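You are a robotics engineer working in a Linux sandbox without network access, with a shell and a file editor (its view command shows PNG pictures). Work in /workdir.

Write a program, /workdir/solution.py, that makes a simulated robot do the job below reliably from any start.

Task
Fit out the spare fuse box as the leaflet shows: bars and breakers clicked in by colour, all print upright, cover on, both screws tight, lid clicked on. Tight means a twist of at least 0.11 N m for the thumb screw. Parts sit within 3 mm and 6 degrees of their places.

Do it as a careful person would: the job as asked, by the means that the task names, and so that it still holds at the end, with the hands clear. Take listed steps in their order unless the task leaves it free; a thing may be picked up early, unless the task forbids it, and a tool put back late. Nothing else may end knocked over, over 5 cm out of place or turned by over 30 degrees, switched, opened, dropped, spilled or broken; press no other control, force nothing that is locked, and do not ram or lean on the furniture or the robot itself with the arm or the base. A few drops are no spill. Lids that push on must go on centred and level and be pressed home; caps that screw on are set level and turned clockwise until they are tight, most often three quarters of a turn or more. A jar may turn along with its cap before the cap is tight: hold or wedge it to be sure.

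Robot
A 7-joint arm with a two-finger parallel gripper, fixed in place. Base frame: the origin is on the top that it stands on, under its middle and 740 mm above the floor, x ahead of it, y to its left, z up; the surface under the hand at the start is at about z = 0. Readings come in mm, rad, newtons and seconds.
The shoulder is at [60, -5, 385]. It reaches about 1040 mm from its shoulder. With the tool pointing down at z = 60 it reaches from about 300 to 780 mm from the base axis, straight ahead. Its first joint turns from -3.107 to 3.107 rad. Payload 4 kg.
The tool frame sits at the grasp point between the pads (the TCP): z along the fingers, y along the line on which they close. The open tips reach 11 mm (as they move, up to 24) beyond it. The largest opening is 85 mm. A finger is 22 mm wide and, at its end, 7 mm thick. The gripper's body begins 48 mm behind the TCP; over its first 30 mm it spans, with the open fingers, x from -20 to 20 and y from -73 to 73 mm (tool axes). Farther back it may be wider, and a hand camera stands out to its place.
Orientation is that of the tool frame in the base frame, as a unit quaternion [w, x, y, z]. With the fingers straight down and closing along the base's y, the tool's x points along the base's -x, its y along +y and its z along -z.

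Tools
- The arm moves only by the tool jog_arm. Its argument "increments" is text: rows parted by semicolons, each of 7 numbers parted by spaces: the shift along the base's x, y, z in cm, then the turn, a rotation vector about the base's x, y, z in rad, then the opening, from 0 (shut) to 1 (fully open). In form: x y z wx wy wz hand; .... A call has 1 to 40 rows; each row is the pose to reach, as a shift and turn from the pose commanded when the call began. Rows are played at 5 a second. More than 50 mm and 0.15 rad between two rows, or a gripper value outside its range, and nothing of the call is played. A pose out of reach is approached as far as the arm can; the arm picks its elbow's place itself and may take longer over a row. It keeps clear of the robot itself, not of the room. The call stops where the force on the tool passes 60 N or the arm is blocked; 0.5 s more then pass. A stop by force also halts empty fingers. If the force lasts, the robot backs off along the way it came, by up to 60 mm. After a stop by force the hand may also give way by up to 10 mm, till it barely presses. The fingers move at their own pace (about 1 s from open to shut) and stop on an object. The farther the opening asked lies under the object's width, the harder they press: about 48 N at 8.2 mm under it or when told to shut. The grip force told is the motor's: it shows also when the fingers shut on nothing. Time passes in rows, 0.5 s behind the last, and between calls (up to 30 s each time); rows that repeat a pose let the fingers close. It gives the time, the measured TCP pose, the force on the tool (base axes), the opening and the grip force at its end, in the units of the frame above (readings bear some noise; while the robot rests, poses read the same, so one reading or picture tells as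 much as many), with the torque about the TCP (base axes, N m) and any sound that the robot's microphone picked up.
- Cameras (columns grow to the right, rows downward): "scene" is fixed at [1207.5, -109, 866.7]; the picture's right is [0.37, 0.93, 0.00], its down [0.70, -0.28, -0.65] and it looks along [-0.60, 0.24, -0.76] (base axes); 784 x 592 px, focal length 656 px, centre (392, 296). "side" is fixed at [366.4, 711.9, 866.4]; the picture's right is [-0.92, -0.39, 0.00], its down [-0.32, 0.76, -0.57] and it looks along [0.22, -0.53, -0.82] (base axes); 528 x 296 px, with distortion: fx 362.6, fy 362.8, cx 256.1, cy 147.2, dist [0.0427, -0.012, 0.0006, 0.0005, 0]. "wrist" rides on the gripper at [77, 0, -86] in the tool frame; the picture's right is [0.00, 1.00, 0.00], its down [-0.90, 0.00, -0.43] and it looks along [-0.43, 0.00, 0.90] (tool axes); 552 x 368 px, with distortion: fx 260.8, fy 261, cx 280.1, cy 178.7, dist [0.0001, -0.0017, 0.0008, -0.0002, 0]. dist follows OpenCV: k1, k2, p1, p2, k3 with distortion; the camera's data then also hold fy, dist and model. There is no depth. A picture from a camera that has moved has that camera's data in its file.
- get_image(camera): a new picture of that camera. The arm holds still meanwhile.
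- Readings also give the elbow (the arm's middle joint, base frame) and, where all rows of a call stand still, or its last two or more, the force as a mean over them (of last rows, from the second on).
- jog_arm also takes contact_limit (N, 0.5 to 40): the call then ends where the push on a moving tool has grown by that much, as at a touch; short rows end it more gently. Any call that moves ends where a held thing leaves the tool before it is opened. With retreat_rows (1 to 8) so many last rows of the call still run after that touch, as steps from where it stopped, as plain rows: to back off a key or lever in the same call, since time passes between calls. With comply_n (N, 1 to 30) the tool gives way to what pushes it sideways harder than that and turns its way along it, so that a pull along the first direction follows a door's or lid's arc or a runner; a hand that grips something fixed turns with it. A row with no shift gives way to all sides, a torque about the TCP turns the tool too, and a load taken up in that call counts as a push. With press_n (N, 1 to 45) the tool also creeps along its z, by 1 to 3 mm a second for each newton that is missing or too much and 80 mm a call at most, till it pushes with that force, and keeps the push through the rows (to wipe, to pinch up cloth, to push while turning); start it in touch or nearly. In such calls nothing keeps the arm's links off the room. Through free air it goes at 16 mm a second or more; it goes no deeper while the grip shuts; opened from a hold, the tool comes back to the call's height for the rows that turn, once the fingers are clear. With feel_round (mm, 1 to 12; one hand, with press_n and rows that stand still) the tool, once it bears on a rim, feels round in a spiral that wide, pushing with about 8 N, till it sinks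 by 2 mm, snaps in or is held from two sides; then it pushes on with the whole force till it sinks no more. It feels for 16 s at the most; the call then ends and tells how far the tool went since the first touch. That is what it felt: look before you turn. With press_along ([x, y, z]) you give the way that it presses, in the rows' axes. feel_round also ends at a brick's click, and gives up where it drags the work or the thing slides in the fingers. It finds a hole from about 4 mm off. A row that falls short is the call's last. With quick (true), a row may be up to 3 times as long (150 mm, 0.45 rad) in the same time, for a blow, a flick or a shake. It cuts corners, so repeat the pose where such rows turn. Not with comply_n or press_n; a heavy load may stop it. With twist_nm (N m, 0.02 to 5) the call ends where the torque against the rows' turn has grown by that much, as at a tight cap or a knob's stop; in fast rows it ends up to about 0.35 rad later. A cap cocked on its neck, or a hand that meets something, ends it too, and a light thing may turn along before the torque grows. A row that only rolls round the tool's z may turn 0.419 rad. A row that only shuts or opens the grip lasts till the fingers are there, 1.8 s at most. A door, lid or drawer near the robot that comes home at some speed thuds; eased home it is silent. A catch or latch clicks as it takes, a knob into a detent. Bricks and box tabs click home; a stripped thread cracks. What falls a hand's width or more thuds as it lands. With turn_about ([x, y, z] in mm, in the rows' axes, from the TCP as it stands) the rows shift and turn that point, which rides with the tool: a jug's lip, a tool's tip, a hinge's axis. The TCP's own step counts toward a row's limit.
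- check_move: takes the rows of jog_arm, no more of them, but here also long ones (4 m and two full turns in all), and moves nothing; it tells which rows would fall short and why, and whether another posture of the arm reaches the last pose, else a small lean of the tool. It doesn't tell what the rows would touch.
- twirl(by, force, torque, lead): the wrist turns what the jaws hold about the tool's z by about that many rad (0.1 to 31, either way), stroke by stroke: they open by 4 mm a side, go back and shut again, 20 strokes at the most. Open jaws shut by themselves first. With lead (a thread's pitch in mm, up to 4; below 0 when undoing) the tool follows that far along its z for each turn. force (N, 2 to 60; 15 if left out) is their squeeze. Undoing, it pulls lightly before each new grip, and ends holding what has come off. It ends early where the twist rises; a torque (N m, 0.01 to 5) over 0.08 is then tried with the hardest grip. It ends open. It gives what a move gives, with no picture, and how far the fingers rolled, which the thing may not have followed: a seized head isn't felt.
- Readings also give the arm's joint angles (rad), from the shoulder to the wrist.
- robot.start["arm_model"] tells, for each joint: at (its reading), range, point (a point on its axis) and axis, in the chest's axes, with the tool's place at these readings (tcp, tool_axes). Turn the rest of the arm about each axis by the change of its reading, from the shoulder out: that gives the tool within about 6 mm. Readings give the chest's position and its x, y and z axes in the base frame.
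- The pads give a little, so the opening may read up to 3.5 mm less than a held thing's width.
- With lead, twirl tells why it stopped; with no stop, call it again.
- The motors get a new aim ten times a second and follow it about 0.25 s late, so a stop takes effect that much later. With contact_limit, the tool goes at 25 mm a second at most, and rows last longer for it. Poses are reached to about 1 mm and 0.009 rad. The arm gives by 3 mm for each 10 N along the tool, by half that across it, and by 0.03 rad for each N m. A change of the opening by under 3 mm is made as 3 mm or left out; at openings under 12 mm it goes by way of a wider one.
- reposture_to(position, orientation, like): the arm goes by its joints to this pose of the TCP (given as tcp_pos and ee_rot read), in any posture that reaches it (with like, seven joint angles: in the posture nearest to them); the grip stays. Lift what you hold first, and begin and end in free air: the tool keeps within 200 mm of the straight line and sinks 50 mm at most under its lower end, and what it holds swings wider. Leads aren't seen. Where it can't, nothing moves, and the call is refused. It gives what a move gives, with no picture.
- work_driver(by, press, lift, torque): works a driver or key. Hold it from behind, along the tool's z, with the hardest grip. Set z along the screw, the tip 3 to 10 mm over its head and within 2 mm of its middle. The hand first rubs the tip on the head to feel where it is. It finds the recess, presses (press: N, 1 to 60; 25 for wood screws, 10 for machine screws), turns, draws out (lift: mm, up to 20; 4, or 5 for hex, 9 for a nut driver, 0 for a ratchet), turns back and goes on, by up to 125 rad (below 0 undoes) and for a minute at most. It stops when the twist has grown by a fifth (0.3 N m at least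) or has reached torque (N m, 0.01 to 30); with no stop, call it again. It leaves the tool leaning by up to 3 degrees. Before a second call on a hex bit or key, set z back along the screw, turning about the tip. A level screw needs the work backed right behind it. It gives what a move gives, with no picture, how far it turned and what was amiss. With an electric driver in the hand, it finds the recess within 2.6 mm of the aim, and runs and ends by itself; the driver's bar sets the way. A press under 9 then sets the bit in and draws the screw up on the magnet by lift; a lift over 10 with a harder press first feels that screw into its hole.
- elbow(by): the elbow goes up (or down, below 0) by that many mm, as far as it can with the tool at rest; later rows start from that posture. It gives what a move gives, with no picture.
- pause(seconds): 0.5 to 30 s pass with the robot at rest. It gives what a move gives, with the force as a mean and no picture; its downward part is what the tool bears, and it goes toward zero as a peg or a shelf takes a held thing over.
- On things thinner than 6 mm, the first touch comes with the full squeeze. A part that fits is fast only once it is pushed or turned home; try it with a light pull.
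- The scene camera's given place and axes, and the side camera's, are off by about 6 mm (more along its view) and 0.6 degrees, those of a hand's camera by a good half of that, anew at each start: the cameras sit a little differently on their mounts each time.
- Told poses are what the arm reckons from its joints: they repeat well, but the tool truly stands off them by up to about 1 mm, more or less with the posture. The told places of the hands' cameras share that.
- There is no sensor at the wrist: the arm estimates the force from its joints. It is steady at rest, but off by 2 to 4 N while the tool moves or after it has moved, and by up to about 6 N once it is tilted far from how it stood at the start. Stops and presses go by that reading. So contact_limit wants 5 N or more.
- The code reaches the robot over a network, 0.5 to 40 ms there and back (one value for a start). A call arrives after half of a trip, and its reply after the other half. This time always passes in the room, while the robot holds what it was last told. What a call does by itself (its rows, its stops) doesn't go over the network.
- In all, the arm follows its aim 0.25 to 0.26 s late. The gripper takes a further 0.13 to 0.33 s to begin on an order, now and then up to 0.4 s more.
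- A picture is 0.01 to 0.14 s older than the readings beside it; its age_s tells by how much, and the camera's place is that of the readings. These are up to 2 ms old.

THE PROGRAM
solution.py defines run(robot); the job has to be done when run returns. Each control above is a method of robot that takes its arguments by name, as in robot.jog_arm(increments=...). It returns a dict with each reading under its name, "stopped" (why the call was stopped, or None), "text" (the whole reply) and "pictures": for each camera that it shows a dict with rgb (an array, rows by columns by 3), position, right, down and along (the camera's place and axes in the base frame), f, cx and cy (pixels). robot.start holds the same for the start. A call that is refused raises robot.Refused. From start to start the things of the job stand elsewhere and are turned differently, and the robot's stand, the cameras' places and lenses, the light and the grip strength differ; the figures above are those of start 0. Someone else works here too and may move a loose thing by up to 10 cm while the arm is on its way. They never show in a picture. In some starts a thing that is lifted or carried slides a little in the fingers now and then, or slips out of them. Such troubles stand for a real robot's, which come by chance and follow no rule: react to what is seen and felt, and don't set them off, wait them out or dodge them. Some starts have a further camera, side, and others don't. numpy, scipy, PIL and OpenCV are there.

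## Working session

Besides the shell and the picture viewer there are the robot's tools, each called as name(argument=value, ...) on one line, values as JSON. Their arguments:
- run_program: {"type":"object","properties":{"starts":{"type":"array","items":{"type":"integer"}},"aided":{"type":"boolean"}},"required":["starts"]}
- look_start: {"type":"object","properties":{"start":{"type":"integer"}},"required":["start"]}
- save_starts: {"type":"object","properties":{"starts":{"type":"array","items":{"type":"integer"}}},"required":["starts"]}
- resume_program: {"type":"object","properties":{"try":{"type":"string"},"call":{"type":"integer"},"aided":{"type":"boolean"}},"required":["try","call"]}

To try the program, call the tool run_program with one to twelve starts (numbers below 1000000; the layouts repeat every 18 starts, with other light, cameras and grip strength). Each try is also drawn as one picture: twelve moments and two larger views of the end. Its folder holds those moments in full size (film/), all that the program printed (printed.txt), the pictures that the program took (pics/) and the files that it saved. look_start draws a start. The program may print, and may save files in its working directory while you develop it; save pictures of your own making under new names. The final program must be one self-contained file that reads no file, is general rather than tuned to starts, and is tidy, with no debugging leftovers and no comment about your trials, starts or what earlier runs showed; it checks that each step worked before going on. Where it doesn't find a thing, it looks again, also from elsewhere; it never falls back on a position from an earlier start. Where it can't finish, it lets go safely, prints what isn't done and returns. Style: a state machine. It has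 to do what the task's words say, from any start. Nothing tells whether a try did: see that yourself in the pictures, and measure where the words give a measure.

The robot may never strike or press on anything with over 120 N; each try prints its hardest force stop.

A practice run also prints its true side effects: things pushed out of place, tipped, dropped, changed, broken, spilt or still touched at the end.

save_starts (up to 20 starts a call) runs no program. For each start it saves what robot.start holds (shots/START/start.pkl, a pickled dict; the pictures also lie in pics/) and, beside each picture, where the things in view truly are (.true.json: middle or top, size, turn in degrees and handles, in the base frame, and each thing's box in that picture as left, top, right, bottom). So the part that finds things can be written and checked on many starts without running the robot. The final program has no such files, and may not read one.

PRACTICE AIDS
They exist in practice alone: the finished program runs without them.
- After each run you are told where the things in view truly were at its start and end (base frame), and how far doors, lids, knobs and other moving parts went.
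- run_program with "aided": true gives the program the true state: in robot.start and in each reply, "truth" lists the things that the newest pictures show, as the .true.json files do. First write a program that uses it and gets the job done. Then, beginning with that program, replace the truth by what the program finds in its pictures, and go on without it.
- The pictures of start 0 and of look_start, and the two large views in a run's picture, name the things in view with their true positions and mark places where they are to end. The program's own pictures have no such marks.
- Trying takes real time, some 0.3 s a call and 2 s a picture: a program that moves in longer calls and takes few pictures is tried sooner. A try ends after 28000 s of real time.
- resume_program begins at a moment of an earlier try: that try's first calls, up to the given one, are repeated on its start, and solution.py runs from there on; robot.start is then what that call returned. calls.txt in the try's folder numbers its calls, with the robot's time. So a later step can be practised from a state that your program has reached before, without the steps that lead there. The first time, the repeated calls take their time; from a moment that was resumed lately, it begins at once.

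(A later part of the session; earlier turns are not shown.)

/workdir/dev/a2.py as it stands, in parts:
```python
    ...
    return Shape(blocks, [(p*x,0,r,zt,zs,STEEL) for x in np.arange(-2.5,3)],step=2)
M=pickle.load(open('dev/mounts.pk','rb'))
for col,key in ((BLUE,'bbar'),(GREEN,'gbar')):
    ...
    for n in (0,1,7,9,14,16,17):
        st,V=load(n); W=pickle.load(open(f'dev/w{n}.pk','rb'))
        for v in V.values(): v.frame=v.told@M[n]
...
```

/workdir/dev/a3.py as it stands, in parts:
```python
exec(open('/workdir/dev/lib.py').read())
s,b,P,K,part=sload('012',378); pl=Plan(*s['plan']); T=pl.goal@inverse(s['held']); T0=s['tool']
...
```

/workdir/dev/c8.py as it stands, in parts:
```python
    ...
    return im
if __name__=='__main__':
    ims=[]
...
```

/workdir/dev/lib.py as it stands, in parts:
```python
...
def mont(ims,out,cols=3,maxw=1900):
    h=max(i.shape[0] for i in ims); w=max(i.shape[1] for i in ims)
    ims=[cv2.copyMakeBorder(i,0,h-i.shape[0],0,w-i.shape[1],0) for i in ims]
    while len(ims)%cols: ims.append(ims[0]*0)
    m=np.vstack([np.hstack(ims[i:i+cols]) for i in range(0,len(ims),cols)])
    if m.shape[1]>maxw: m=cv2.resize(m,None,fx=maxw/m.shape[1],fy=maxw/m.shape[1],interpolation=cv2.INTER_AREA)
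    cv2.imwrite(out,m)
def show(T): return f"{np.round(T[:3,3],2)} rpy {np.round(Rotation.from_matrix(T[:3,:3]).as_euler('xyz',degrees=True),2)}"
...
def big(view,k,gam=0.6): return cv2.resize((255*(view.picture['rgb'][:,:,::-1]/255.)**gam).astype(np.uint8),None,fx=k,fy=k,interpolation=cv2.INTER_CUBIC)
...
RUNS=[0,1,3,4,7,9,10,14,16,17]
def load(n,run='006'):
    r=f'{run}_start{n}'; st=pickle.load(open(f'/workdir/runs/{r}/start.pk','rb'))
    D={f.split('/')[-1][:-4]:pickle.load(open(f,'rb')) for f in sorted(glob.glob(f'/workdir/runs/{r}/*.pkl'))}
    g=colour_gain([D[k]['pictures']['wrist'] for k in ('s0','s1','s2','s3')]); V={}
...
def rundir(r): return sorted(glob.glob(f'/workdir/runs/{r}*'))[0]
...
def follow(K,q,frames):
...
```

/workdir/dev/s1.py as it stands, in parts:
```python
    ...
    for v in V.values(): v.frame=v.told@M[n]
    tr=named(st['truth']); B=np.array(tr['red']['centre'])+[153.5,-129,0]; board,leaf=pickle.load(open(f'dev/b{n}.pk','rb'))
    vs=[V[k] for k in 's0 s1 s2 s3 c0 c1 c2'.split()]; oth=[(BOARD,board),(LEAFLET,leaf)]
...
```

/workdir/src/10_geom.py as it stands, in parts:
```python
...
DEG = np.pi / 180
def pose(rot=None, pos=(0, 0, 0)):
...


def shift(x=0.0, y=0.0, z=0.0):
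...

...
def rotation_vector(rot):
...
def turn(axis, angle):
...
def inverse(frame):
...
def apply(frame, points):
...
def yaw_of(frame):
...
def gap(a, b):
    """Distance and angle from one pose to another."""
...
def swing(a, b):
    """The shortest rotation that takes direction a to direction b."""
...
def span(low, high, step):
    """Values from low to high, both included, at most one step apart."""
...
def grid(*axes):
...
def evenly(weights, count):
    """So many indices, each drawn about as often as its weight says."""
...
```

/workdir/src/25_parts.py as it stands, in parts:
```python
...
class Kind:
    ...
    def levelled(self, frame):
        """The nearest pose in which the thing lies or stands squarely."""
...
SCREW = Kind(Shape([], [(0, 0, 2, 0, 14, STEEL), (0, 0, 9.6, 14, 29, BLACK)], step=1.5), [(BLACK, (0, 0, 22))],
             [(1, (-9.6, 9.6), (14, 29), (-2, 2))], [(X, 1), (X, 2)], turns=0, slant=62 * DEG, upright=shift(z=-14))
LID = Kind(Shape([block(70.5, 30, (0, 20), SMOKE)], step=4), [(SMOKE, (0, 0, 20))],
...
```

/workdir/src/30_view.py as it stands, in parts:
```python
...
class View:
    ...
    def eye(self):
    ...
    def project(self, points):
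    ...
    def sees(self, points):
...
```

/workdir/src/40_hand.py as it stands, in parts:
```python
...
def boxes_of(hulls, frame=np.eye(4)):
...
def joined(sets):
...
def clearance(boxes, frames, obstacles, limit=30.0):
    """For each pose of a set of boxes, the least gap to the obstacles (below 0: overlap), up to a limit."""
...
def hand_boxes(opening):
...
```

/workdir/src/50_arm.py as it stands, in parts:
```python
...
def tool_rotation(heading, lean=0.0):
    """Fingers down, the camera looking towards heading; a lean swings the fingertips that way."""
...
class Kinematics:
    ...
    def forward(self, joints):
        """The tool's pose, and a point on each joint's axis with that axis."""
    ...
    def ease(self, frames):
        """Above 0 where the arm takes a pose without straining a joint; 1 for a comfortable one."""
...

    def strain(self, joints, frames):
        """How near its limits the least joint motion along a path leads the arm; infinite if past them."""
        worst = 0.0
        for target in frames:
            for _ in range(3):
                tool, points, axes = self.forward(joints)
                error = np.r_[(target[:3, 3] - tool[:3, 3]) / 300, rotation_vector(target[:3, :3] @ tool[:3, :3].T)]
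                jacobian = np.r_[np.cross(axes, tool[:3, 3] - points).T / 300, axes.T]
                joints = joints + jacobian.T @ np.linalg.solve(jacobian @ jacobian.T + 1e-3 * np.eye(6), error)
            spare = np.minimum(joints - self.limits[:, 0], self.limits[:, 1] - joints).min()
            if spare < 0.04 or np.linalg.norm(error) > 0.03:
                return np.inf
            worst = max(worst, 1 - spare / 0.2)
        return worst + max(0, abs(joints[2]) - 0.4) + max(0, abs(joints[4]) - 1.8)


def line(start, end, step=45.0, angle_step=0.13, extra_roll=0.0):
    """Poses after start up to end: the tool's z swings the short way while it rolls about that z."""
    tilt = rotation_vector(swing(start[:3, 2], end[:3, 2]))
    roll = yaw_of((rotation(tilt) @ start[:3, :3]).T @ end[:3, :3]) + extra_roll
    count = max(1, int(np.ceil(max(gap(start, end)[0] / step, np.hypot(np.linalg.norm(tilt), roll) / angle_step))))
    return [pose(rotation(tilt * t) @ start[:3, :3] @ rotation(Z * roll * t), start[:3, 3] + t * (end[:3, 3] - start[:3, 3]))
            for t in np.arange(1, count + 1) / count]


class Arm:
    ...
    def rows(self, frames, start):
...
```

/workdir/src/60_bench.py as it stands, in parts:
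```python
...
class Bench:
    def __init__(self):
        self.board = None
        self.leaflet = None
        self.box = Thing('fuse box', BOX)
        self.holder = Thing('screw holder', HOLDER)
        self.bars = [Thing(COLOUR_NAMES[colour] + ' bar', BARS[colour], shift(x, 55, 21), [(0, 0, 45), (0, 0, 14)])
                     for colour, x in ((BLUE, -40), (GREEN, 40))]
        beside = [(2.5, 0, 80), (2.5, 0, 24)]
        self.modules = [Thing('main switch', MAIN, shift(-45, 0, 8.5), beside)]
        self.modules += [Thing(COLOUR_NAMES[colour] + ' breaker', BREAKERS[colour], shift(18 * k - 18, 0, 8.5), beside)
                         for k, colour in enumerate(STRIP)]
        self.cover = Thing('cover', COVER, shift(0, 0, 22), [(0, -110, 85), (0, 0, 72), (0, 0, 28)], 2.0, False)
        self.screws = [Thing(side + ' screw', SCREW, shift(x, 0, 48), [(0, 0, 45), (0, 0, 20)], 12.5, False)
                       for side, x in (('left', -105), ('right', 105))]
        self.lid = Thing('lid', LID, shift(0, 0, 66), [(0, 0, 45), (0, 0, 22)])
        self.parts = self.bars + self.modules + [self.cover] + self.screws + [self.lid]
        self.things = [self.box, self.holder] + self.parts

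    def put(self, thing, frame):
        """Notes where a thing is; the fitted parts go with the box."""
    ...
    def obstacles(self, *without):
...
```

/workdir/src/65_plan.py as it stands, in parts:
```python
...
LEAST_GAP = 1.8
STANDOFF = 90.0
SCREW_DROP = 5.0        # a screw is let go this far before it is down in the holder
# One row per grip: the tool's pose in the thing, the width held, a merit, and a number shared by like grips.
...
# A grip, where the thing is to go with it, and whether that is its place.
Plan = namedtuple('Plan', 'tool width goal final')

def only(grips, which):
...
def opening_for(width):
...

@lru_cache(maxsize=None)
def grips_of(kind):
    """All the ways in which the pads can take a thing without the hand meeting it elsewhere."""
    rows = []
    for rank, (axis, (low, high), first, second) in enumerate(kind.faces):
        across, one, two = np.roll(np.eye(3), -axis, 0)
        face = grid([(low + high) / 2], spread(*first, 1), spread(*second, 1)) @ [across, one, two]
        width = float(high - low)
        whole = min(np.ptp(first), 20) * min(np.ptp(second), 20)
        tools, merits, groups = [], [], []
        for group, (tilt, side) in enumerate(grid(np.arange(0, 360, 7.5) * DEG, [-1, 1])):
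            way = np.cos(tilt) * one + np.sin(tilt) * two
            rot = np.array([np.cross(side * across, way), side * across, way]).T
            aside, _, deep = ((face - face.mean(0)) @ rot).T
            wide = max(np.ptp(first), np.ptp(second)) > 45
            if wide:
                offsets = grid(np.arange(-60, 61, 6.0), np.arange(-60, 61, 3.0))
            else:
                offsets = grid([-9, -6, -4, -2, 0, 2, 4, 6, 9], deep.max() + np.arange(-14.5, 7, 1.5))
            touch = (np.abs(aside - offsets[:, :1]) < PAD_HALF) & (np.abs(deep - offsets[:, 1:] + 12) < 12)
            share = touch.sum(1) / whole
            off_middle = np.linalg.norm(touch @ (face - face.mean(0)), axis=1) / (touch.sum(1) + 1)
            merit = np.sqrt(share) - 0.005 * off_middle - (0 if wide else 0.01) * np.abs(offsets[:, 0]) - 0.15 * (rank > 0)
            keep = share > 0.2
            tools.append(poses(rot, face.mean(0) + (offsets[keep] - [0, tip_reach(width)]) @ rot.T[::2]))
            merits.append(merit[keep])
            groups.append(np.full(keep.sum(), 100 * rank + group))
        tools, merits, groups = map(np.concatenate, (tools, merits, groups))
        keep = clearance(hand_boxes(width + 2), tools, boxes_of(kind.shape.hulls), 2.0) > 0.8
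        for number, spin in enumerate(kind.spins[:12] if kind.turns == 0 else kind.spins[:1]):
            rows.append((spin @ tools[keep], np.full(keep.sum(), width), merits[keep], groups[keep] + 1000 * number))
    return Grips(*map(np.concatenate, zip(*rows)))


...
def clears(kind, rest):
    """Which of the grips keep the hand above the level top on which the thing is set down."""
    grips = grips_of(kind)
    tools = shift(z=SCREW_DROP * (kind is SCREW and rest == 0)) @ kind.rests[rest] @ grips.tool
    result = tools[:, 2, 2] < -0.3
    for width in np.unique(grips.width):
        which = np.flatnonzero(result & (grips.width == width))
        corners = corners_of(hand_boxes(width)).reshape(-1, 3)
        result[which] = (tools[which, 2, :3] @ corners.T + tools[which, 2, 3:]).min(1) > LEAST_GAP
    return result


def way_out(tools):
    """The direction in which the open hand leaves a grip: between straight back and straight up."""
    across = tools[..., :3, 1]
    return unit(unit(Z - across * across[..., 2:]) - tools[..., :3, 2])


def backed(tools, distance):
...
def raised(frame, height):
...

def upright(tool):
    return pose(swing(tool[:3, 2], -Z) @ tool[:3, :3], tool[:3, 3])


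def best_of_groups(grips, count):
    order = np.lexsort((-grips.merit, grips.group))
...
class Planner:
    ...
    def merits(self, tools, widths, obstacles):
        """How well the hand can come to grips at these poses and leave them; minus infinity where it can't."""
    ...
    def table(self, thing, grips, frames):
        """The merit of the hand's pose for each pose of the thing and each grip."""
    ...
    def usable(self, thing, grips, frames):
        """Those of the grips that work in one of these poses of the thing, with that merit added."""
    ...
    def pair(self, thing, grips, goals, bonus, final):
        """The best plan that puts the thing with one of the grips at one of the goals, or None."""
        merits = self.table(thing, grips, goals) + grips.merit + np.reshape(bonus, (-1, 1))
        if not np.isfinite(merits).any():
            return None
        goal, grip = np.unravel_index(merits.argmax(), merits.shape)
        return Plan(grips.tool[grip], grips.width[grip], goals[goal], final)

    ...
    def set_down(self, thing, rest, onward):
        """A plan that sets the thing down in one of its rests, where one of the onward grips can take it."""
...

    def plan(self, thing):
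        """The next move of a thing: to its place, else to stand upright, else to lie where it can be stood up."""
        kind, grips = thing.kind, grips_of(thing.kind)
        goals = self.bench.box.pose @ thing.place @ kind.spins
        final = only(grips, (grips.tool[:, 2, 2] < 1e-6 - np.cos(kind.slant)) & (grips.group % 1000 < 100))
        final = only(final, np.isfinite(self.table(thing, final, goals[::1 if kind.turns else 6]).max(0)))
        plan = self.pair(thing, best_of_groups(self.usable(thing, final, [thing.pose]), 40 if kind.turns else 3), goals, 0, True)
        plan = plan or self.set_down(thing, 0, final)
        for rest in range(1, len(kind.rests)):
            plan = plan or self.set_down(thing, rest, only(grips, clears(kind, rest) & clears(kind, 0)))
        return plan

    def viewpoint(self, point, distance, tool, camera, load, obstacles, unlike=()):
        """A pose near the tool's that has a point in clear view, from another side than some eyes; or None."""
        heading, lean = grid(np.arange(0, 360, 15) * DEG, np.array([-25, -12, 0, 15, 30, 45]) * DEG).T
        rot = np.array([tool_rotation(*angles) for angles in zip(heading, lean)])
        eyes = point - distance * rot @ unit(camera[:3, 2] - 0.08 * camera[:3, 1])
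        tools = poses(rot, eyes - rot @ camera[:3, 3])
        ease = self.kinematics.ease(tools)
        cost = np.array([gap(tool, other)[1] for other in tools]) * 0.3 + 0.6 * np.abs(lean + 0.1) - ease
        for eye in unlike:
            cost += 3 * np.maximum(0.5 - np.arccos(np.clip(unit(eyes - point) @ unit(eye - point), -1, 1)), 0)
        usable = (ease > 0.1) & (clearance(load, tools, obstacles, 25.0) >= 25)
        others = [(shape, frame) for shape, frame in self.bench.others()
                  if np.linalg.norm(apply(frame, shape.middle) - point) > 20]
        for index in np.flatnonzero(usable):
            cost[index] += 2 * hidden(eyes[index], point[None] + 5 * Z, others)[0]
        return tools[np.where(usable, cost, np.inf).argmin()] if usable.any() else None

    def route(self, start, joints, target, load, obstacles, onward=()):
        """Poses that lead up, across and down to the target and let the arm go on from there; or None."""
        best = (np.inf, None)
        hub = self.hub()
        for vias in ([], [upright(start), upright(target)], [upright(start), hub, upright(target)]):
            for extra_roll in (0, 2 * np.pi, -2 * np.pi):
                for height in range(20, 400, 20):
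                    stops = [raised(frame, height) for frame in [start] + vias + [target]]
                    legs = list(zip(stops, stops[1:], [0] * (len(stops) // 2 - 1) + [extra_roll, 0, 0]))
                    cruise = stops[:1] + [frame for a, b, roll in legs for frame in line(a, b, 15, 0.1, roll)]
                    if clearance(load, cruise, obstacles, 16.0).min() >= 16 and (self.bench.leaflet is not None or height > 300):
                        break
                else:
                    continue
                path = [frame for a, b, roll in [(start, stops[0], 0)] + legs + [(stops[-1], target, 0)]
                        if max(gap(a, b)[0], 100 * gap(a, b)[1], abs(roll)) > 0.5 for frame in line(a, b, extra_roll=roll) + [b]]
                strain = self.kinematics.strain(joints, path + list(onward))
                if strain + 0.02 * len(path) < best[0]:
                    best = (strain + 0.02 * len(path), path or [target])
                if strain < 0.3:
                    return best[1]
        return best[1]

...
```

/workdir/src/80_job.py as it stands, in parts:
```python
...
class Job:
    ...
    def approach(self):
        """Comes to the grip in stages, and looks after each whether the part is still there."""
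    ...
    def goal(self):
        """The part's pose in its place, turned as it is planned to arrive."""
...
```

```bash
cd /workdir; sed 's/  */ /g' runs/013*/log.txt | grep -v "refit.* x[2-9]" | cut -c1-170| tail -70
```

```text
== locate left screw #365 t=614 real=24
 #366 t=616 jog_ax10 -> [272.9 147.4 91.4] F[ 0.8 -2.8 1.1] w64.4 
 #367 picture v001
 #368 t=618 jog_ax9 -> [298.7 137.2 91.1] F[ 0.4 -1.6 -1.8] w64.4 
 #369 picture v002
 find left screw True [261.2 116. 10.2] rpy [90. 3.1 71.6] moved [ 1.17 0.18 -0.18] 31.1deg (0.5s)
== reach left screw #369 t=618 real=30
 plan final=False w=19.2 tool [ 0. 18.9 32.4] rpy [-180. -60. -90.] lean 30>60 goal [353.6 187.1 17.3] rpy [-0. 0.1 75.8] (12.2s)
 #370 t=634 jog_ax11 -> [316.6 104. 115.7] F[ 0.7 -1. -0.9] w29.1 
== approach left screw #370 t=634 real=51
 #371 picture v003
 refit left screw x1 0.57 n81 moved [ 0.65 1. -0.06] 0.7deg (0.0s)
 track left screw True moved [0.34 0.16 0.47] 2.0deg (0.2s)
 #372 t=637 jog_ax5 conta=7.0 -> [301.6 106.8 63.1] F[ 1.4 -0.8 -0.3] w29.1 
 #373 picture v004
 refit left screw x1 0.61 n71 moved [-1.39 1.16 -1.31] 2.1deg (0.0s)
 track left screw True moved [0.1 0.36 0.11] 0.6deg (0.2s)
 #374 t=639 jog_ax4 conta=7.0 -> [292.7 107.6 29.8] F[ 2.2 -0.6 0.1] w29.1 
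 #375 picture v005
 refit left screw x1 0.62 n71 moved [ 1.21 0.82 -0.01] 1.4deg (0.0s)
 track left screw True moved [0.07 0.09 0.1 ] 0.4deg (0.2s)
== grasp left screw #375 t=639 real=58
 #376 t=641 jog_ax1 -> [292.8 107.6 30. ] F[ 2.4 -0.7 0.5] w19.6 
 #377 t=643 jog_ax8 -> [292.5 108. 89.8] F[-0.7 0.2 -0.5] w19.6 
 #378 picture v006
 in_hand 0.57 n71 intool moved [0.12 0.48 0.26] 0.2deg inbox [277.7 189.8 60.6] rpy [ 89.8 3.2 -62. ] (0.1s)
== set_down left screw #378 t=643 real=63
Traceback (most recent call last):
 File "solution.py", line 1851, in run
 try: main(job)
 ~~~~^^^^^
 File "solution.py", line 1865, in main
 while st.__name__ != 'seat': st = st()
 ~~^^
 File "solution.py", line 1830, in g
 return f(self)
 File "solution.py", line 1701, in set_down
 self.travel(shift(z=30) @ tool, [tool])
 ~~~~~~~~~~~^^^^^^^^^^^^^^^^^^^^^^^^^^^^
 File "solution.py", line 1557, in travel
 raise Trouble('no way leads there')
<run_path>.Trouble: no way leads there
```

```bash
cd /workdir; python3 - <<'E'
p='src/65_plan.py'; s=open(p).read()
s=s.replace('''        for number, spin in enumerate(kind.spins[:12] if kind.turns == 0 else kind.spins[:1]):
            rows.append((spin @ tools[keep], np.full(keep.sum(), width), merits[keep], groups[keep] + 1000 * number))
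''','''        rows.append((tools[keep], np.full(keep.sum(), width), merits[keep], groups[keep]))
''')
s=s.replace("Plan = namedtuple('Plan', 'tool width goal final')","Plan = namedtuple('Plan', 'tool width goal final merit')")
s=s.replace("grips.width[grip], goals[goal], final)","grips.width[grip], goals[goal], final, merits.max())")
i=s.index('    def plan(self'); j=s.index('    def viewpoint')
s=s[:i]+'''    def plan(self, thing):
        """The next move of a thing: to its place, else to stand upright, else to lie where it can be stood up."""
        kind, grips = thing.kind, grips_of(thing.kind)
        goals = self.bench.box.pose @ thing.place @ kind.spins
        final = only(grips, (grips.tool[:, 2, 2] < 1e-6 - np.cos(kind.slant)) & (grips.group < 100))
        final = only(final, np.isfinite(self.table(thing, final, goals).max(0)))
        if kind.turns == 0:
            thing.pose = self.easiest_spin(thing, grips)
        plan = self.pair(thing, best_of_groups(self.usable(thing, final, [thing.pose]), 40 if kind.turns else 6), goals, 0, True)
        plan = plan or self.set_down(thing, 0, final)
        for rest in range(1, len(kind.rests)):
            plan = plan or self.set_down(thing, rest, only(grips, clears(kind, rest) & clears(kind, 0)))
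        return plan

    def easiest_spin(self, thing, grips):
        """The pose of a round thing, so turned about its axis that its grips are best had."""
        frames = thing.pose @ turn(Z, np.arctan2(thing.pose[2, 1], thing.pose[2, 0])) @ thing.kind.spins[:12]
        grips = best_of_groups(grips, 4)
        return frames[(self.table(thing, grips, frames) + grips.merit).max(1).argmax()]

'''+s[j:]
i=s.index('    def route(self')
s=s[:i]+'''    def route(self, start, joints, target, load, obstacles, onward=()):
        """Poses that lead up, across and down to the target and let the arm go on from there; or None."""
        kinematics, best = self.kinematics, (np.inf, None)
        ways = [lambda a, b, roll=roll: line(a, b, extra_roll=roll) for roll in (0, 2 * np.pi, -2 * np.pi)]
        ways.insert(1, lambda a, b: kinematics.sweep(kinematics.follow(joints, line(start, a))[-1], a, b))
        for way, lowest in itertools.product(ways, (20, 160)):
            for height in range(lowest if self.bench.leaflet is not None else 300, 420, 20):
                up, over = raised(start, height), raised(target, height)
                cruise = way(up, over)
                if clearance(load, refined([up] + cruise), obstacles, 16.0).min() >= 16:
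                    break
            else:
                continue
            path = (line(start, up) + [up]) * (height > start[2, 3]) + cruise + ([over] + line(over, target)) * (height > target[2, 3])
            strain = kinematics.strain(joints, path + list(onward))
            if strain + 0.02 * len(path) < best[0]:
                best = (strain + 0.02 * len(path), path)
            if strain < 0.3:
                break
        return best[1]
'''
s=s.replace('''def upright(tool):
    return pose(swing(tool[:3, 2], -Z) @ tool[:3, :3], tool[:3, 3])


''','')
open(p,'w').write(s)
p='src/50_arm.py'; s=open(p).read()
i=s.index('    def strain('); j=s.index('def line(')
s=s[:i]+'''    def follow(self, joints, frames):
        """The joint angles at each pose, by the least motion from one to the next."""
        postures = []
        for target in frames:
            for _ in range(3):
                tool, points, axes = self.forward(joints)
                error = np.r_[(target[:3, 3] - tool[:3, 3]) / 300, rotation_vector(target[:3, :3] @ tool[:3, :3].T)]
                jacobian = np.r_[np.cross(axes, tool[:3, 3] - points).T / 300, axes.T]
                joints = joints + jacobian.T @ np.linalg.solve(jacobian @ jacobian.T + 1e-3 * np.eye(6), error)
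            postures.append(joints)
        return np.array(postures)

    def strain(self, joints, frames):
        """How near its limits a path leads the arm, and how twisted it leaves it; infinite if it can't follow."""
        postures = self.follow(joints, frames)
        spare = np.minimum(postures - self.limits[:, 0], self.limits[:, 1] - postures).min()
        if spare < 0.04 or max(gap(self.forward(posture)[0], frame)[0] for posture, frame in zip(postures, frames)) > 3:
            return np.inf
        return max(0, 1 - spare / 0.2) + max(0, abs(postures[-1, 2]) - 0.4) + max(0, abs(postures[-1, 4]) - 1.8)

    def sweep(self, joints, start, end):
        """The poses on the way from start to end when all joints turn evenly."""
        last = self.follow(self.postures(end)[0][0], [end])[0]
        stops = [self.forward(joints + share * (last - joints))[0] for share in span(0, 1, 0.11 / (np.abs(last - joints).sum() / 1.3 + 0.11))[1:-1]]
        return [frame for a, b in zip([start] + stops, stops + [end]) for frame in line(a, b)]


def refined(frames):
    """A path with poses put in between, for checking clearances."""
    return frames[:1] + [frame for a, b in zip(frames, frames[1:]) for frame in line(a, b, 16, 0.07)]


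'''+s[j:]
open(p,'w').write(s)
E
cat > dev/p1.py <<'E'
exec(open('/workdir/dev/lib.py').read())
import os
def mk(n):
    st=pickle.load(open(f'/workdir/runs/006_start{n}/start.pk','rb')); W=pickle.load(open(f'dev/w{n}.pk','rb')); b=Bench(); b.board,b.leaflet=pickle.load(open(f'dev/b{n}.pk','rb'))
    for t,k in zip(b.things,'box holder bbar gbar main green red blue yellow purple cover screw screw2 lid'.split()): t.pose=W[k]
    return b,Planner(b,Kinematics(st))
if __name__=='__main__':
  for n in map(int,sys.argv[1:]):
    b,P=mk(n); s=''; K=P.kinematics
    T=pose(tool_rotation(yaw_of(b.board)+np.pi/2),apply(b.board,(0,-40,300))); q=K.follow(K.postures(T)[0][0],[T])[0]
    def go(T2,load,ob,on):
        global T,q,s
        t0=time.time(); path=P.route(T,q,T2,load,ob,[on])
        if path is None: s+=' NOROUTE'; q=K.follow(K.postures(T2)[0][0],[T2])[0]
        else: q=K.follow(q,path)[-1]
        if abs(q[2])>.7: s+=f' q3={q[2]:.1f}'
        if time.time()-t0>3: s+=f' r{time.time()-t0:.0f}s'
        T=T2
    for p in b.parts:
        s+=f' |{p.name.split()[0]}'
        for i in range(4):
            if os.environ.get('ONLY','') not in p.name: break
            t0=time.time(); pl=P.plan(p)
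            if pl is None: s+=' NONE'; break
            a,c=p.pose@pl.tool,pl.goal@pl.tool
            if not(pl.final and 'breaker' in p.name): s+=f" {np.arccos(min(1,-a[2,2]))/DEG:.0f}>{np.arccos(min(1,-c[2,2]))/DEG:.0f}"+(f'({time.time()-t0:.0f}s)' if time.time()-t0>2 else '')+(f'x{pl.tool[0,3]:.0f}' if p.name in('cover','lid') else '')
            go(backed(a,90),hand_boxes(round(opening_for(pl.width))),b.obstacles(),a)
            T=shift(z=60)@a; q=K.follow(q,[a,T])[-1]
            go(b.over(c,p.approach[0]) if pl.final else shift(z=30)@c,joined([hand_boxes(round(pl.width)),boxes_of(p.shape.hulls,inverse(pl.tool))]),b.obstacles(p),c)
            T=backed(c,90); q=K.follow(q,[c,T])[-1]
            p.pose=pl.goal
            if pl.final: break
        p.fitted=True; b.put(b.box,b.box.pose)
    print(n,s,flush=True)
E
sed -i 's/shift(x, 0, 48), \[(0, 0, 45), (0, 0, 20)\], 12.5/shift(x, 0, 57), [(0, 0, 36), (0, 0, 11)], 3.5/' src/60_bench.py
export OMP_NUM_THREADS=1 OPENBLAS_NUM_THREADS=1; (timeout 550 python3 dev/p1.py 0 1 3 4 7 > /tmp/a.txt 2>&1 &) ; timeout 550 python3 dev/p1.py 9 10 14 16 17; sleep 20; cat /tmp/a.txt
```

```text
Traceback (most recent call last):
  File "/workdir/dev/p1.py", line 27, in <module>
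    go(backed(a,90),hand_boxes(round(opening_for(pl.width))),b.obstacles(),a)
    ~~^^^^^^^^^^^^^^^^^^^^^^^^^^^^^^^^^^^^^^^^^^^^^^^^^^^^^^^^^^^^^^^^^^^^^^^
  File "/workdir/dev/p1.py", line 13, in go
    t0=time.time(); path=P.route(T,q,T2,load,ob,[on])
                         ~~~~~~~^^^^^^^^^^^^^^^^^^^^^
  File "/workdir/src/65_plan.py", line 223, in route
    path = (line(start, up) + [up]) * (height > start[2, 3]) + cruise + ([over] + line(over, target)) * (height > target[2, 3])
           ~~~~~~~~~~~~~~~~~~~~~~~~~^~~~~~~~~~~~~~~~~~~~~~~~
TypeError: can't multiply sequence by non-int of type 'numpy.bool'Traceback (most recent call last):
  File "/workdir/dev/p1.py", line 27, in <module>
    go(backed(a,90),hand_boxes(round(opening_for(pl.width))),b.obstacles(),a)
    ~~^^^^^^^^^^^^^^^^^^^^^^^^^^^^^^^^^^^^^^^^^^^^^^^^^^^^^^^^^^^^^^^^^^^^^^^
  File "/workdir/dev/p1.py", line 13, in go
    t0=time.time(); path=P.route(T,q,T2,load,ob,[on])
                         ~~~~~~~^^^^^^^^^^^^^^^^^^^^^
  File "/workdir/src/65_plan.py", line 223, in route
    path = (line(start, up) + [up]) * (height > start[2, 3]) + cruise + ([over] + line(over, target)) * (height > target[2, 3])
           ~~~~~~~~~~~~~~~~~~~~~~~~~^~~~~~~~~~~~~~~~~~~~~~~~
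TypeError: can't multiply sequence by non-int of type 'numpy.bool'
```

```bash
cd /workdir; python3 - <<'E'
p='src/65_plan.py'; s=open(p).read()
s=s.replace('''            path = (line(start, up) + [up]) * (height > start[2, 3]) + cruise + ([over] + line(over, target)) * (height > target[2, 3])
''','''            rise = line(start, up) + [up] if height > start[2, 3] else []
            descent = [over] + line(over, target) if height > target[2, 3] else []
            path = rise + cruise + descent
''')
open(p,'w').write(s)
E
export OMP_NUM_THREADS=1 OPENBLAS_NUM_THREADS=1; timeout 550 python3 dev/p1.py 0 1 3 4 7 > /tmp/a.txt 2>&1 & timeout 550 python3 dev/p1.py 9 10 14 16 17; wait; cat /tmp/a.txt
```

```text
9  |blue 25>68 q3=1.7 0>0 q3=1.3 q3=1.0 |green 48>37 q3=1.7 q3=1.1 0>0 q3=1.6 q3=1.6 |main 22>67 q3=1.5 q3=1.2 0>0 NOROUTE |green |red |blue |yellow |purple |cover 52>53x21 |left 38>60(11s) |right NONE |lid 22>23(2s)x51
10  |blue 52>37 0>0 |green NONE |main 45>45 0>0 |green |red |blue |yellow |purple |cover 23>23x27 |left 43>45(11s) q3=-0.9 |right NONE |lid 0>0x-0
14  |blue 43>15 0>0 q3=0.8 |green 33>60 0>0 |main 22>67 0>0 q3=-0.7 |green q3=-0.7 |red q3=-0.7 |blue q3=-0.7 |yellow q3=-0.7 |purple q3=-0.7 |cover 15>15x11 |left NONE |right 32>60(12s) q3=0.8 |lid 0>0x-0
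16  |blue 0>0 |green 35>52 0>0 |main 21>60 q3=-1.2 0>0 q3=-0.9 |green q3=-0.8 q3=-0.9 |red q3=-0.9 q3=-0.9 |blue q3=-0.8 q3=-0.9 |yellow q3=-0.8 q3=-0.9 |purple q3=-0.8 q3=-0.9 |cover 15>15x11 q3=-0.7 q3=-0.7 |left NONE |right NONE |lid 15>15x3
17  |blue 3>0 53>37 0>0 |green 15>7 53>37 q3=-0.8 0>0 |main 1>0 |green |red |blue |yellow |purple |cover 30>30x10 |left NONE |right NONE |lid 15>15x3
0  |blue 3>0 52>37 0>0 |green 19>68 0>0 |main 0>0 60>30 q3=-0.9 0>0 |green |red |blue |yellow |purple |cover 15>15x11 |left 32>60(12s) q3=0.8 |right 9>7(12s) |lid 0>0(3s)x-0
1  |blue 56>37 q3=-0.9 0>0 |green 15>68 q3=0.9 0>0 |main 14>67 q3=-0.9 0>0 |green |red |blue |yellow |purple |cover 30>30x10 |left 37>60(11s) q3=-0.7 |right NONE |lid 7>7x2
3  |blue 11>7 53>38 q3=-1.0 0>0 |green 13>67 q3=0.8 0>0 |main 22>67 q3=0.8 0>0 |green |red |blue |yellow |purple |cover 23>22x72 NOROUTE |left NONE |right 30>60(11s) q3=0.8 |lid 8>8x1
4  |blue NONE |green 27>60 q3=0.8 0>0 |main 37>52 q3=-0.9 0>0 |green |red q3=-0.7 |blue q3=-0.7 |yellow q3=-0.8 |purple q3=-0.8 |cover 30>30x-10 |left NONE |right 13>7(12s) |lid 0>0x-0
7  |blue 31>60 q3=-0.8 0>0 |green 13>8 52>38 0>0 q3=0.8 q3=0.8 |main 9>0 60>30 q3=-0.7 0>0 |green |red |blue |yellow |purple |cover 15>15x11 |left 10>7(13s) |right NONE |lid 0>0x-0
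```

```bash
cd /workdir; cat > dev/a4.py <<'E'
exec(open('/workdir/dev/lib.py').read())
K=Kinematics(pickle.load(open(rundir('010')+'/start.pk','rb')))
for f in sorted(glob.glob(rundir('010')+'/s0*.pk')):
    if any(k in f for k in ('grasp','seat','locate')):
        s=pickle.load(open(f,'rb')); 
        if s['calls']<215: print(f[-16:],s['joints'],K.postures(s['tool'])[0][0])
E
python3 dev/a4.py; grep -h -i "elbow" runs/00[3-5]*/printed.txt | head -5 | cut -c1-250
cat > dev/a5.py <<'E'
exec(open('/workdir/dev/p1.py').read().split("if __name__")[0])
for n,i in ((1,1),(17,0),(17,1),(16,0),(3,0),(10,1),(4,'b0'),(10,'b1')):
    b,P=mk(n); t=b.screws[i] if isinstance(i,int) else b.bars[int(i[1])]
    if t.kind is SCREW:
        for p in b.parts[:9]: p.fitted=True
        b.put(b.box,b.box.pose)
    g=grips_of(t.kind)
    if t.kind is SCREW: t.pose=P.easiest_spin(t,g)
    u=P.usable(t,g,[t.pose]); lean=np.arccos(-(t.pose@u.tool)[:,2,2])/DEG
    print(n,t.name,show(inverse(b.board)@t.pose),'r',np.hypot(*t.pose[:2,3]).round(),len(g.merit),'usable',len(u.merit),np.unique(lean.round()),[len(P.usable(t,only(g,clears(t.kind,r)),[t.pose]).merit) for r in range(3)],[clears(t.kind,r).sum() for r in range(3)])
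E
python3 dev/a5.py
```

```text
t1/s0051_seat.pk [-0.12  0.95 -0.16  1.56  0.22  0.66  0.64] [-0.02  0.94  0.    1.56  0.    0.65  0.81]
/s0063_locate.pk [-0.14  0.82 -0.2   1.54  0.2   0.81  0.66] [-0.02  0.8   0.    1.55 -0.    0.79  0.82]
1/s0070_grasp.pk [ 0.53  1.05  0.38  1.09 -0.36  1.07 -1.65] [ 0.36  1.04  0.    1.08  0.02  1.03 -1.88]
/s0082_locate.pk [ 0.07  1.09 -0.54  1.1   0.55  1.09  1.73] [0.3  1.02 0.   1.11 0.   1.01 2.05]
1/s0088_grasp.pk [-0.09  0.99  0.03  1.98  1.1  -0.84 -0.33] [-0.11  0.99  0.    1.98  1.09 -0.83 -0.32]
/s0100_locate.pk [-0.41  1.   -0.63  1.86 -0.14 -0.06 -2.06] [ 0.    0.87  0.    1.87 -1.8   0.46 -0.65]
1/s0106_grasp.pk [ 0.01  1.19 -0.72  0.97  0.72  1.25  0.16] [0.27 1.08 0.   0.99 0.02 1.12 0.51]
t1/s0116_seat.pk [ 0.12  0.87  0.03  1.78 -0.04  0.49 -2.42] [ 0.1   0.87  0.    1.78  0.01  0.49 -2.46]
/s0129_locate.pk [ 0.06  0.67 -0.01  1.89 -0.09  0.49 -2.37] [ 0.07  0.67  0.    1.89 -0.1   0.49 -2.37]
1/s0137_grasp.pk [ 0.71  0.98 -0.45  1.3   0.47  1.04 -1.62] [ 0.94  0.93  0.    1.31  0.05  0.98 -1.33]
/s0148_locate.pk [ 0.18  0.94 -0.47  1.41  0.31  0.9  -1.46] [ 0.44  0.88  0.    1.43 -0.17  0.88 -1.11]
1/s0155_grasp.pk [-0.2   1.66 -1.4   0.7   0.61  1.68  1.87] [ 0.09  1.38  0.    0.73 -0.67  1.7   2.41]
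/s0167_locate.pk [-0.26  0.85 -0.63  1.93 -0.67  0.15 -1.42] [ 0.16  0.73  0.    1.95 -1.44  0.54 -0.81]
1/s0173_grasp.pk [ 0.23  0.93 -0.52  1.31  0.48  1.04  0.35] [0.5  0.85 0.   1.32 0.   0.97 0.68]
t1/s0182_seat.pk [ 0.01  0.92 -0.05  1.42  0.05  0.81 -0.86] [ 0.05  0.92  0.    1.42 -0.    0.81 -0.82]
/s0195_locate.pk [ 0.02  0.82 -0.04  1.38  0.04  0.94 -0.85] [ 0.04  0.82  0.    1.38 -0.    0.94 -0.83]
1/s0202_grasp.pk [ 0.22  0.82 -0.9   1.84  0.81  0.9   0.85] [ 0.79  0.61  0.    1.87 -0.01  0.68  1.58]
t1/s0211_seat.pk [-0.36  1.09 -0.87  1.46  0.9   1.03  1.65] [ 0.08  0.89  0.    1.48 -0.01  0.78  2.29]
elbow: [264.0, 16.9, 752.0]
chest axes: [[1.0, 0.0, 0.0], [0.0, 1.0, 0.0], [0.0, 0.0, 1.0]] ['stopped', 'text', 'clock', 'tcp_pos', 'ee_rot', 'force', 'torque', 'gripper_width', 'grasp_force', 'joint angles', 'elbow', "joints allow a turn about the tool's z of", 'chest position
elbow: [321.0, 39.9, 713.0]
elbow [ 0.06  0.8  -0.17  0.81  0.12  1.54  0.6 ] [ 0.06  0.8  -0.17  0.81  0.12  1.54  0.6 ] 0.9000000000000004 
elbow: [364.9, 59.3, 668.9]
1 right screw [169.02 151.89  23.71] rpy [-168.8   -89.8  -126.12] r 399.0 8718 usable 290 [ 0.  7.  8. 15. 23.] [0, 0, 0] [np.int64(1834), np.int64(0), np.int64(864)]
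17 left screw [217.42 126.83  21.7 ] rpy [-72.97  74.41  13.93] r 363.0 8718 usable 421 [15. 16. 18. 19. 23. 25. 31. 37. 44. 51. 58.] [0, 0, 0] [np.int64(1834), np.int64(0), np.int64(864)]
17 right screw [248.59 142.62  16.02] rpy [-179.53  -81.82   93.49] r 330.0 8718 usable 6 [7.] [0, 0, 0] [np.int64(1834), np.int64(0), np.int64(864)]
16 left screw [246.52 137.78  23.33] rpy [179.43 -86.03  14.75] r 321.0 8718 usable 0 [] [0, 0, 0] [np.int64(1834), np.int64(0), np.int64(864)]
3 left screw [176.47  75.05  21.65] rpy [ 178.12  -88.65 -166.09] r 430.0 8718 usable 424 [ 1.  6.  9. 14. 16. 21. 29.] [0, 0, 0] [np.int64(1834), np.int64(0), np.int64(864)]
10 right screw [170.18 150.39  23.32] rpy [-178.7   -88.15 -130.25] r 380.0 8718 usable 256 [ 2.  6.  9. 13. 17.] [0, 0, 0] [np.int64(1834), np.int64(0), np.int64(864)]
4 blue bar [ -84.35 -157.67   24.5 ] rpy [158.89   9.81  -3.16] r 741.0 35938 usable 487 [10. 12. 13. 17. 19. 21. 23. 27. 30. 32. 37. 44. 52.] [0, 12, 479] [np.int64(1714), np.int64(1012), np.int64(4340)]
10 green bar [ 112.73 -154.27   23.42] rpy [147.54  12.66 -10.35] r 666.0 35938 usable 205 [13. 14. 16. 18. 21. 24. 28. 32. 35. 42. 49.] [0, 30, 178] [np.int64(1714), np.int64(1012), np.int64(4340)]
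```

```bash
cd /workdir; python3 - <<'E'
p='src/25_parts.py'; s=open(p).read()
s=s.replace("[(X, 1), (X, 2)], turns=0","[(Y, 1), (Y, 2)], turns=0")
open(p,'w').write(s)
p='src/65_plan.py'; s=open(p).read()
s=s.replace("tools[:, 2, 2] < -0.3","tools[:, 2, 2] < -np.cos(MOST_LEAN)")
s=s.replace("STANDOFF = 90.0\n","MOST_LEAN = 62 * DEG\nSTANDOFF = 90.0\n")
s=s.replace('''def way_out(''','''@lru_cache(maxsize=None)
def ladder(kind):
    """The rests from which a thing can be stood up, the nearest first, each with the grips that lead on from it."""
    rungs, reached = {}, clears(kind, 0)
    for _ in range(2):
        for rest in range(1, len(kind.rests)):
            if rest not in rungs and (clears(kind, rest) & reached).any():
                rungs[rest] = only(grips_of(kind), clears(kind, rest) & reached)
        reached = np.any([reached] + [clears(kind, rest) for rest in rungs], 0)
    return rungs


def way_out(''')
s=s.replace('''        for rest in range(1, len(kind.rests)):
            plan = plan or self.set_down(thing, rest, only(grips, clears(kind, rest) & clears(kind, 0)))
''','''        for rest, onward in ladder(kind).items():
            plan = plan or self.set_down(thing, rest, onward)
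''')
s=s.replace("        final = only(final, np.isfinite(self.table(thing, final, goals).max(0)))\n","        final = only(final, np.isfinite(self.table(thing, final, goals[::1 if kind.turns else 3]).max(0)))\n")
s=s.replace("            offsets = grid([-9,","            offsets = grid([-9,")
s=s.replace("frames = thing.pose @ turn(Z, np.arctan2(thing.pose[2, 1], thing.pose[2, 0])) @ thing.kind.spins[:12]","frames = thing.pose @ turn(Z, np.arctan2(thing.pose[2, 1], thing.pose[2, 0])) @ thing.kind.spins[:12 if abs(thing.pose[2, 2]) > 0.9 else 1]")
open(p,'w').write(s)
p='dev/p1.py'; s=open(p).read()
s=s.replace("        if abs(q[2])>.7: s+=f' q3={q[2]:.1f}'\n","        if abs(q[2])>1.2: s+=f' q3={q[2]:.1f}'\n        if abs(q[2])>.5:\n            qa=K.follow(K.postures(T2)[0][0],[T2])[0]\n            if abs(qa[6]-q[6])>2: s+=' flip'\n            q=qa\n")
s=s.replace("t.pose=W[k]\n","t.pose=W[k] if t.kind is not SCREW else t.kind.levelled(W[k])\n")
open(p,'w').write(s)
E
export OMP_NUM_THREADS=1 OPENBLAS_NUM_THREADS=1; timeout 550 python3 dev/p1.py 0 1 3 4 7 > /tmp/a.txt 2>&1 & timeout 550 python3 dev/p1.py 9 10 14 16 17; wait; cat /tmp/a.txt
```

```text
9  |blue 10>7 52>38 0>0 |green 48>37 0>0 |main 0>0(2s) 30>60 0>0 |green |red |blue |yellow |purple |cover 52>53x21 |left NONE |right NONE |lid 22>23(3s)x51
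10  |blue 52>37 0>0 |green 16>23 38>52 30>60 0>0 |main 45>45 NOROUTE 0>0 |green |red |blue |yellow |purple |cover 23>23x27 |left 45>45(4s) |right NONE |lid 0>0x-0
14  |blue 43>15 0>0 |green 33>60 0>0 |main 30>60 0>0 |green |red |blue |yellow |purple |cover 15>15x11 |left NONE |right 30>60(4s) |lid 0>0x-0
16  |blue 0>0 |green 35>52 0>0 |main 21>60 0>0 |green |red |blue |yellow |purple |cover 15>15x11 |left NONE |right NONE |lid 15>15x3
17  |blue 3>0 53>37 0>0 |green 15>7 53>37 q3=-1.4 0>0 |main 1>0 |green |red |blue |yellow |purple |cover 30>30x10 |left 30>60(4s) 53>37(5s) 38>52(4s) |right NONE |lid 15>15x3
0  |blue 3>0 52>37 0>0 |green 4>0 52>38 0>0 |main 0>0(2s) 60>30 0>0 |green |red |blue |yellow |purple |cover 15>15x11 |left 30>60(5s) |right 8>7(5s) |lid 0>0(3s)x-0
1  |blue 56>37 0>0 |green 7>0 52>37 0>0 |main 10>0 30>60 0>0 |green |red |blue |yellow |purple |cover 30>30x10 |left 30>60(4s) |right NONE |lid 7>7x2
3  |blue 11>7 53>38 flip 0>0 |green 21>60 0>0 |main 0>0 45>45 0>0 |green |red |blue |yellow |purple |cover 23>22x72 NOROUTE |left NONE |right 30>60(4s) |lid 8>8x1
4  |blue 17>8 0>0 0>0 0>0 |green 27>60 0>0 |main 37>52 q3=-1.5 0>0 |green |red |blue |yellow |purple |cover 30>30x-10 |left NONE |right 15>15(5s) |lid 0>0x-0
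7  |blue 31>60 0>0 |green 13>8 52>38 0>0 |main 9>0 60>30 0>0 |green |red |blue |yellow |purple |cover 15>15x11 |left 15>15(5s) |right NONE |lid 0>0x-0
```

```bash
cd /workdir; cat > dev/a5.py <<'E'
exec(open('/workdir/dev/p1.py').read().split("if __name__")[0])
for n,i in ((1,1),(17,1),(16,0),(16,1),(3,0),(10,1),(9,0),(9,1)):
    b,P=mk(n); t=b.screws[i]
    for p in b.parts[:9]: p.fitted=True
    b.put(b.box,b.box.pose)
    g=grips_of(t.kind)
    t.pose=P.easiest_spin(t,g)
    u=P.usable(t,g,[t.pose]); lean=np.arccos(-(t.pose@u.tool)[:,2,2])/DEG
    print(n,t.name,show(inverse(b.board)@t.pose),'r',np.hypot(*t.pose[:2,3]).round(),'usable',len(u.merit),np.unique(lean.round()),[len(P.usable(t,only(g,clears(t.kind,r)),[t.pose]).merit) for r in range(3)],'holder',np.round((inverse(b.board)@b.holder.pose)[:2,3]),{k:len(v.merit) for k,v in ladder(SCREW).items()})
    gg=only(g,clears(SCREW,1)); T=t.pose@gg.tool; print('    ease>0',(P.kinematics.ease(T)>0).sum(),'of',len(T),'room',(clearance(hand_boxes(29),T,b.obstacles(t))>1.8).sum())
E
python3 dev/a5.py
```

```text
1 right screw [169.02 151.89  23.66] rpy [-80.37 -89.96 145.44] r 399.0 usable 290 [ 0.  7.  8. 15. 22.] [0, 0, 0] holder [241. 107.] {1: 51, 2: 8}
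    ease>0 0 of 938 room 0
17 right screw [248.6  142.47  13.96] rpy [-87.93 -89.93   1.89] r 330.0 usable 10 [7.] [0, 0, 0] holder [241. 108.] {1: 51, 2: 8}
    ease>0 24 of 938 room 0
16 left screw [246.49 137.77  22.33] rpy [124.68 -89.95  69.51] r 321.0 usable 0 [] [0, 0, 0] holder [244. 108.] {1: 51, 2: 8}
    ease>0 24 of 938 room 0
16 right screw [194.94 101.37  22.27] rpy [-46.45 -89.95  69.51] r 376.0 usable 479 [ 0.  8. 15.] [0, 0, 0] holder [244. 108.] {1: 51, 2: 8}
    ease>0 0 of 938 room 0
3 left screw [176.47  75.05  21.28] rpy [ 23.28 -89.89 -11.25] r 430.0 usable 445 [ 0.  8. 15. 23.] [0, 0, 0] holder [242. 109.] {1: 51, 2: 8}
    ease>0 0 of 938 room 0
10 right screw [170.19 150.4   22.85] rpy [-66.57 -89.95 117.63] r 380.0 usable 230 [ 0.  7.  8. 15.] [0, 0, 0] holder [242. 108.] {1: 51, 2: 8}
    ease>0 0 of 938 room 0
9 left screw [263.85 189.74  14.53] rpy [-79.19 -89.96 103.23] r 335.0 usable 284 [ 0.  8. 15. 23. 30.] [0, 0, 0] holder [240. 107.] {1: 51, 2: 8}
    ease>0 0 of 938 room 0
9 right screw [186.8  124.97  22.8 ] rpy [-15.43 -89.96 103.23] r 430.0 usable 0 [] [0, 0, 0] holder [240. 107.] {1: 51, 2: 8}
    ease>0 0 of 938 room 0
```

```bash
cd /workdir; sed -i 's/np.arctan2(thing.pose\[2, 1\], thing.pose\[2, 0\]))/np.arctan2(-thing.pose[2, 1], -thing.pose[2, 0]))/' src/65_plan.py; cat > dev/a6.py <<'E'
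exec(open('/workdir/dev/lib.py').read())
M=pickle.load(open('dev/mounts.pk','rb')); ims=[]
for n in RUNS:
    st,V=load(n); W=pickle.load(open(f'dev/w{n}.pk','rb')); P=W['holder'][:3,3]+[0,0,10]; board,_=pickle.load(open(f'dev/b{n}.pk','rb')); P=apply(board,(225,135,15))
    for v in V.values(): v.frame=v.told@M[n]
    pts=apply(board,grid([160,290],[80,200],[10]))
    v=min([v for v in V.values() if v.sees(pts).mean()>.7] or [V['s0']],key=lambda v:np.linalg.norm(v.eye-P)); c=v.project(P); h=int(95*260/np.linalg.norm(v.eye-P))
    im=cv2.resize(cv2.getRectSubPix(big(v,1,.7),(2*h,2*h),tuple(map(float,c))),(370,370),interpolation=cv2.INTER_CUBIC)[::-1,::-1].copy(); cv2.putText(im,str(n),(5,20),0,.7,(0,255,255),2); ims.append(im)
mont(ims,'v/o.png',5)
E
python3 dev/a6.py
```

```text
(no output)
```

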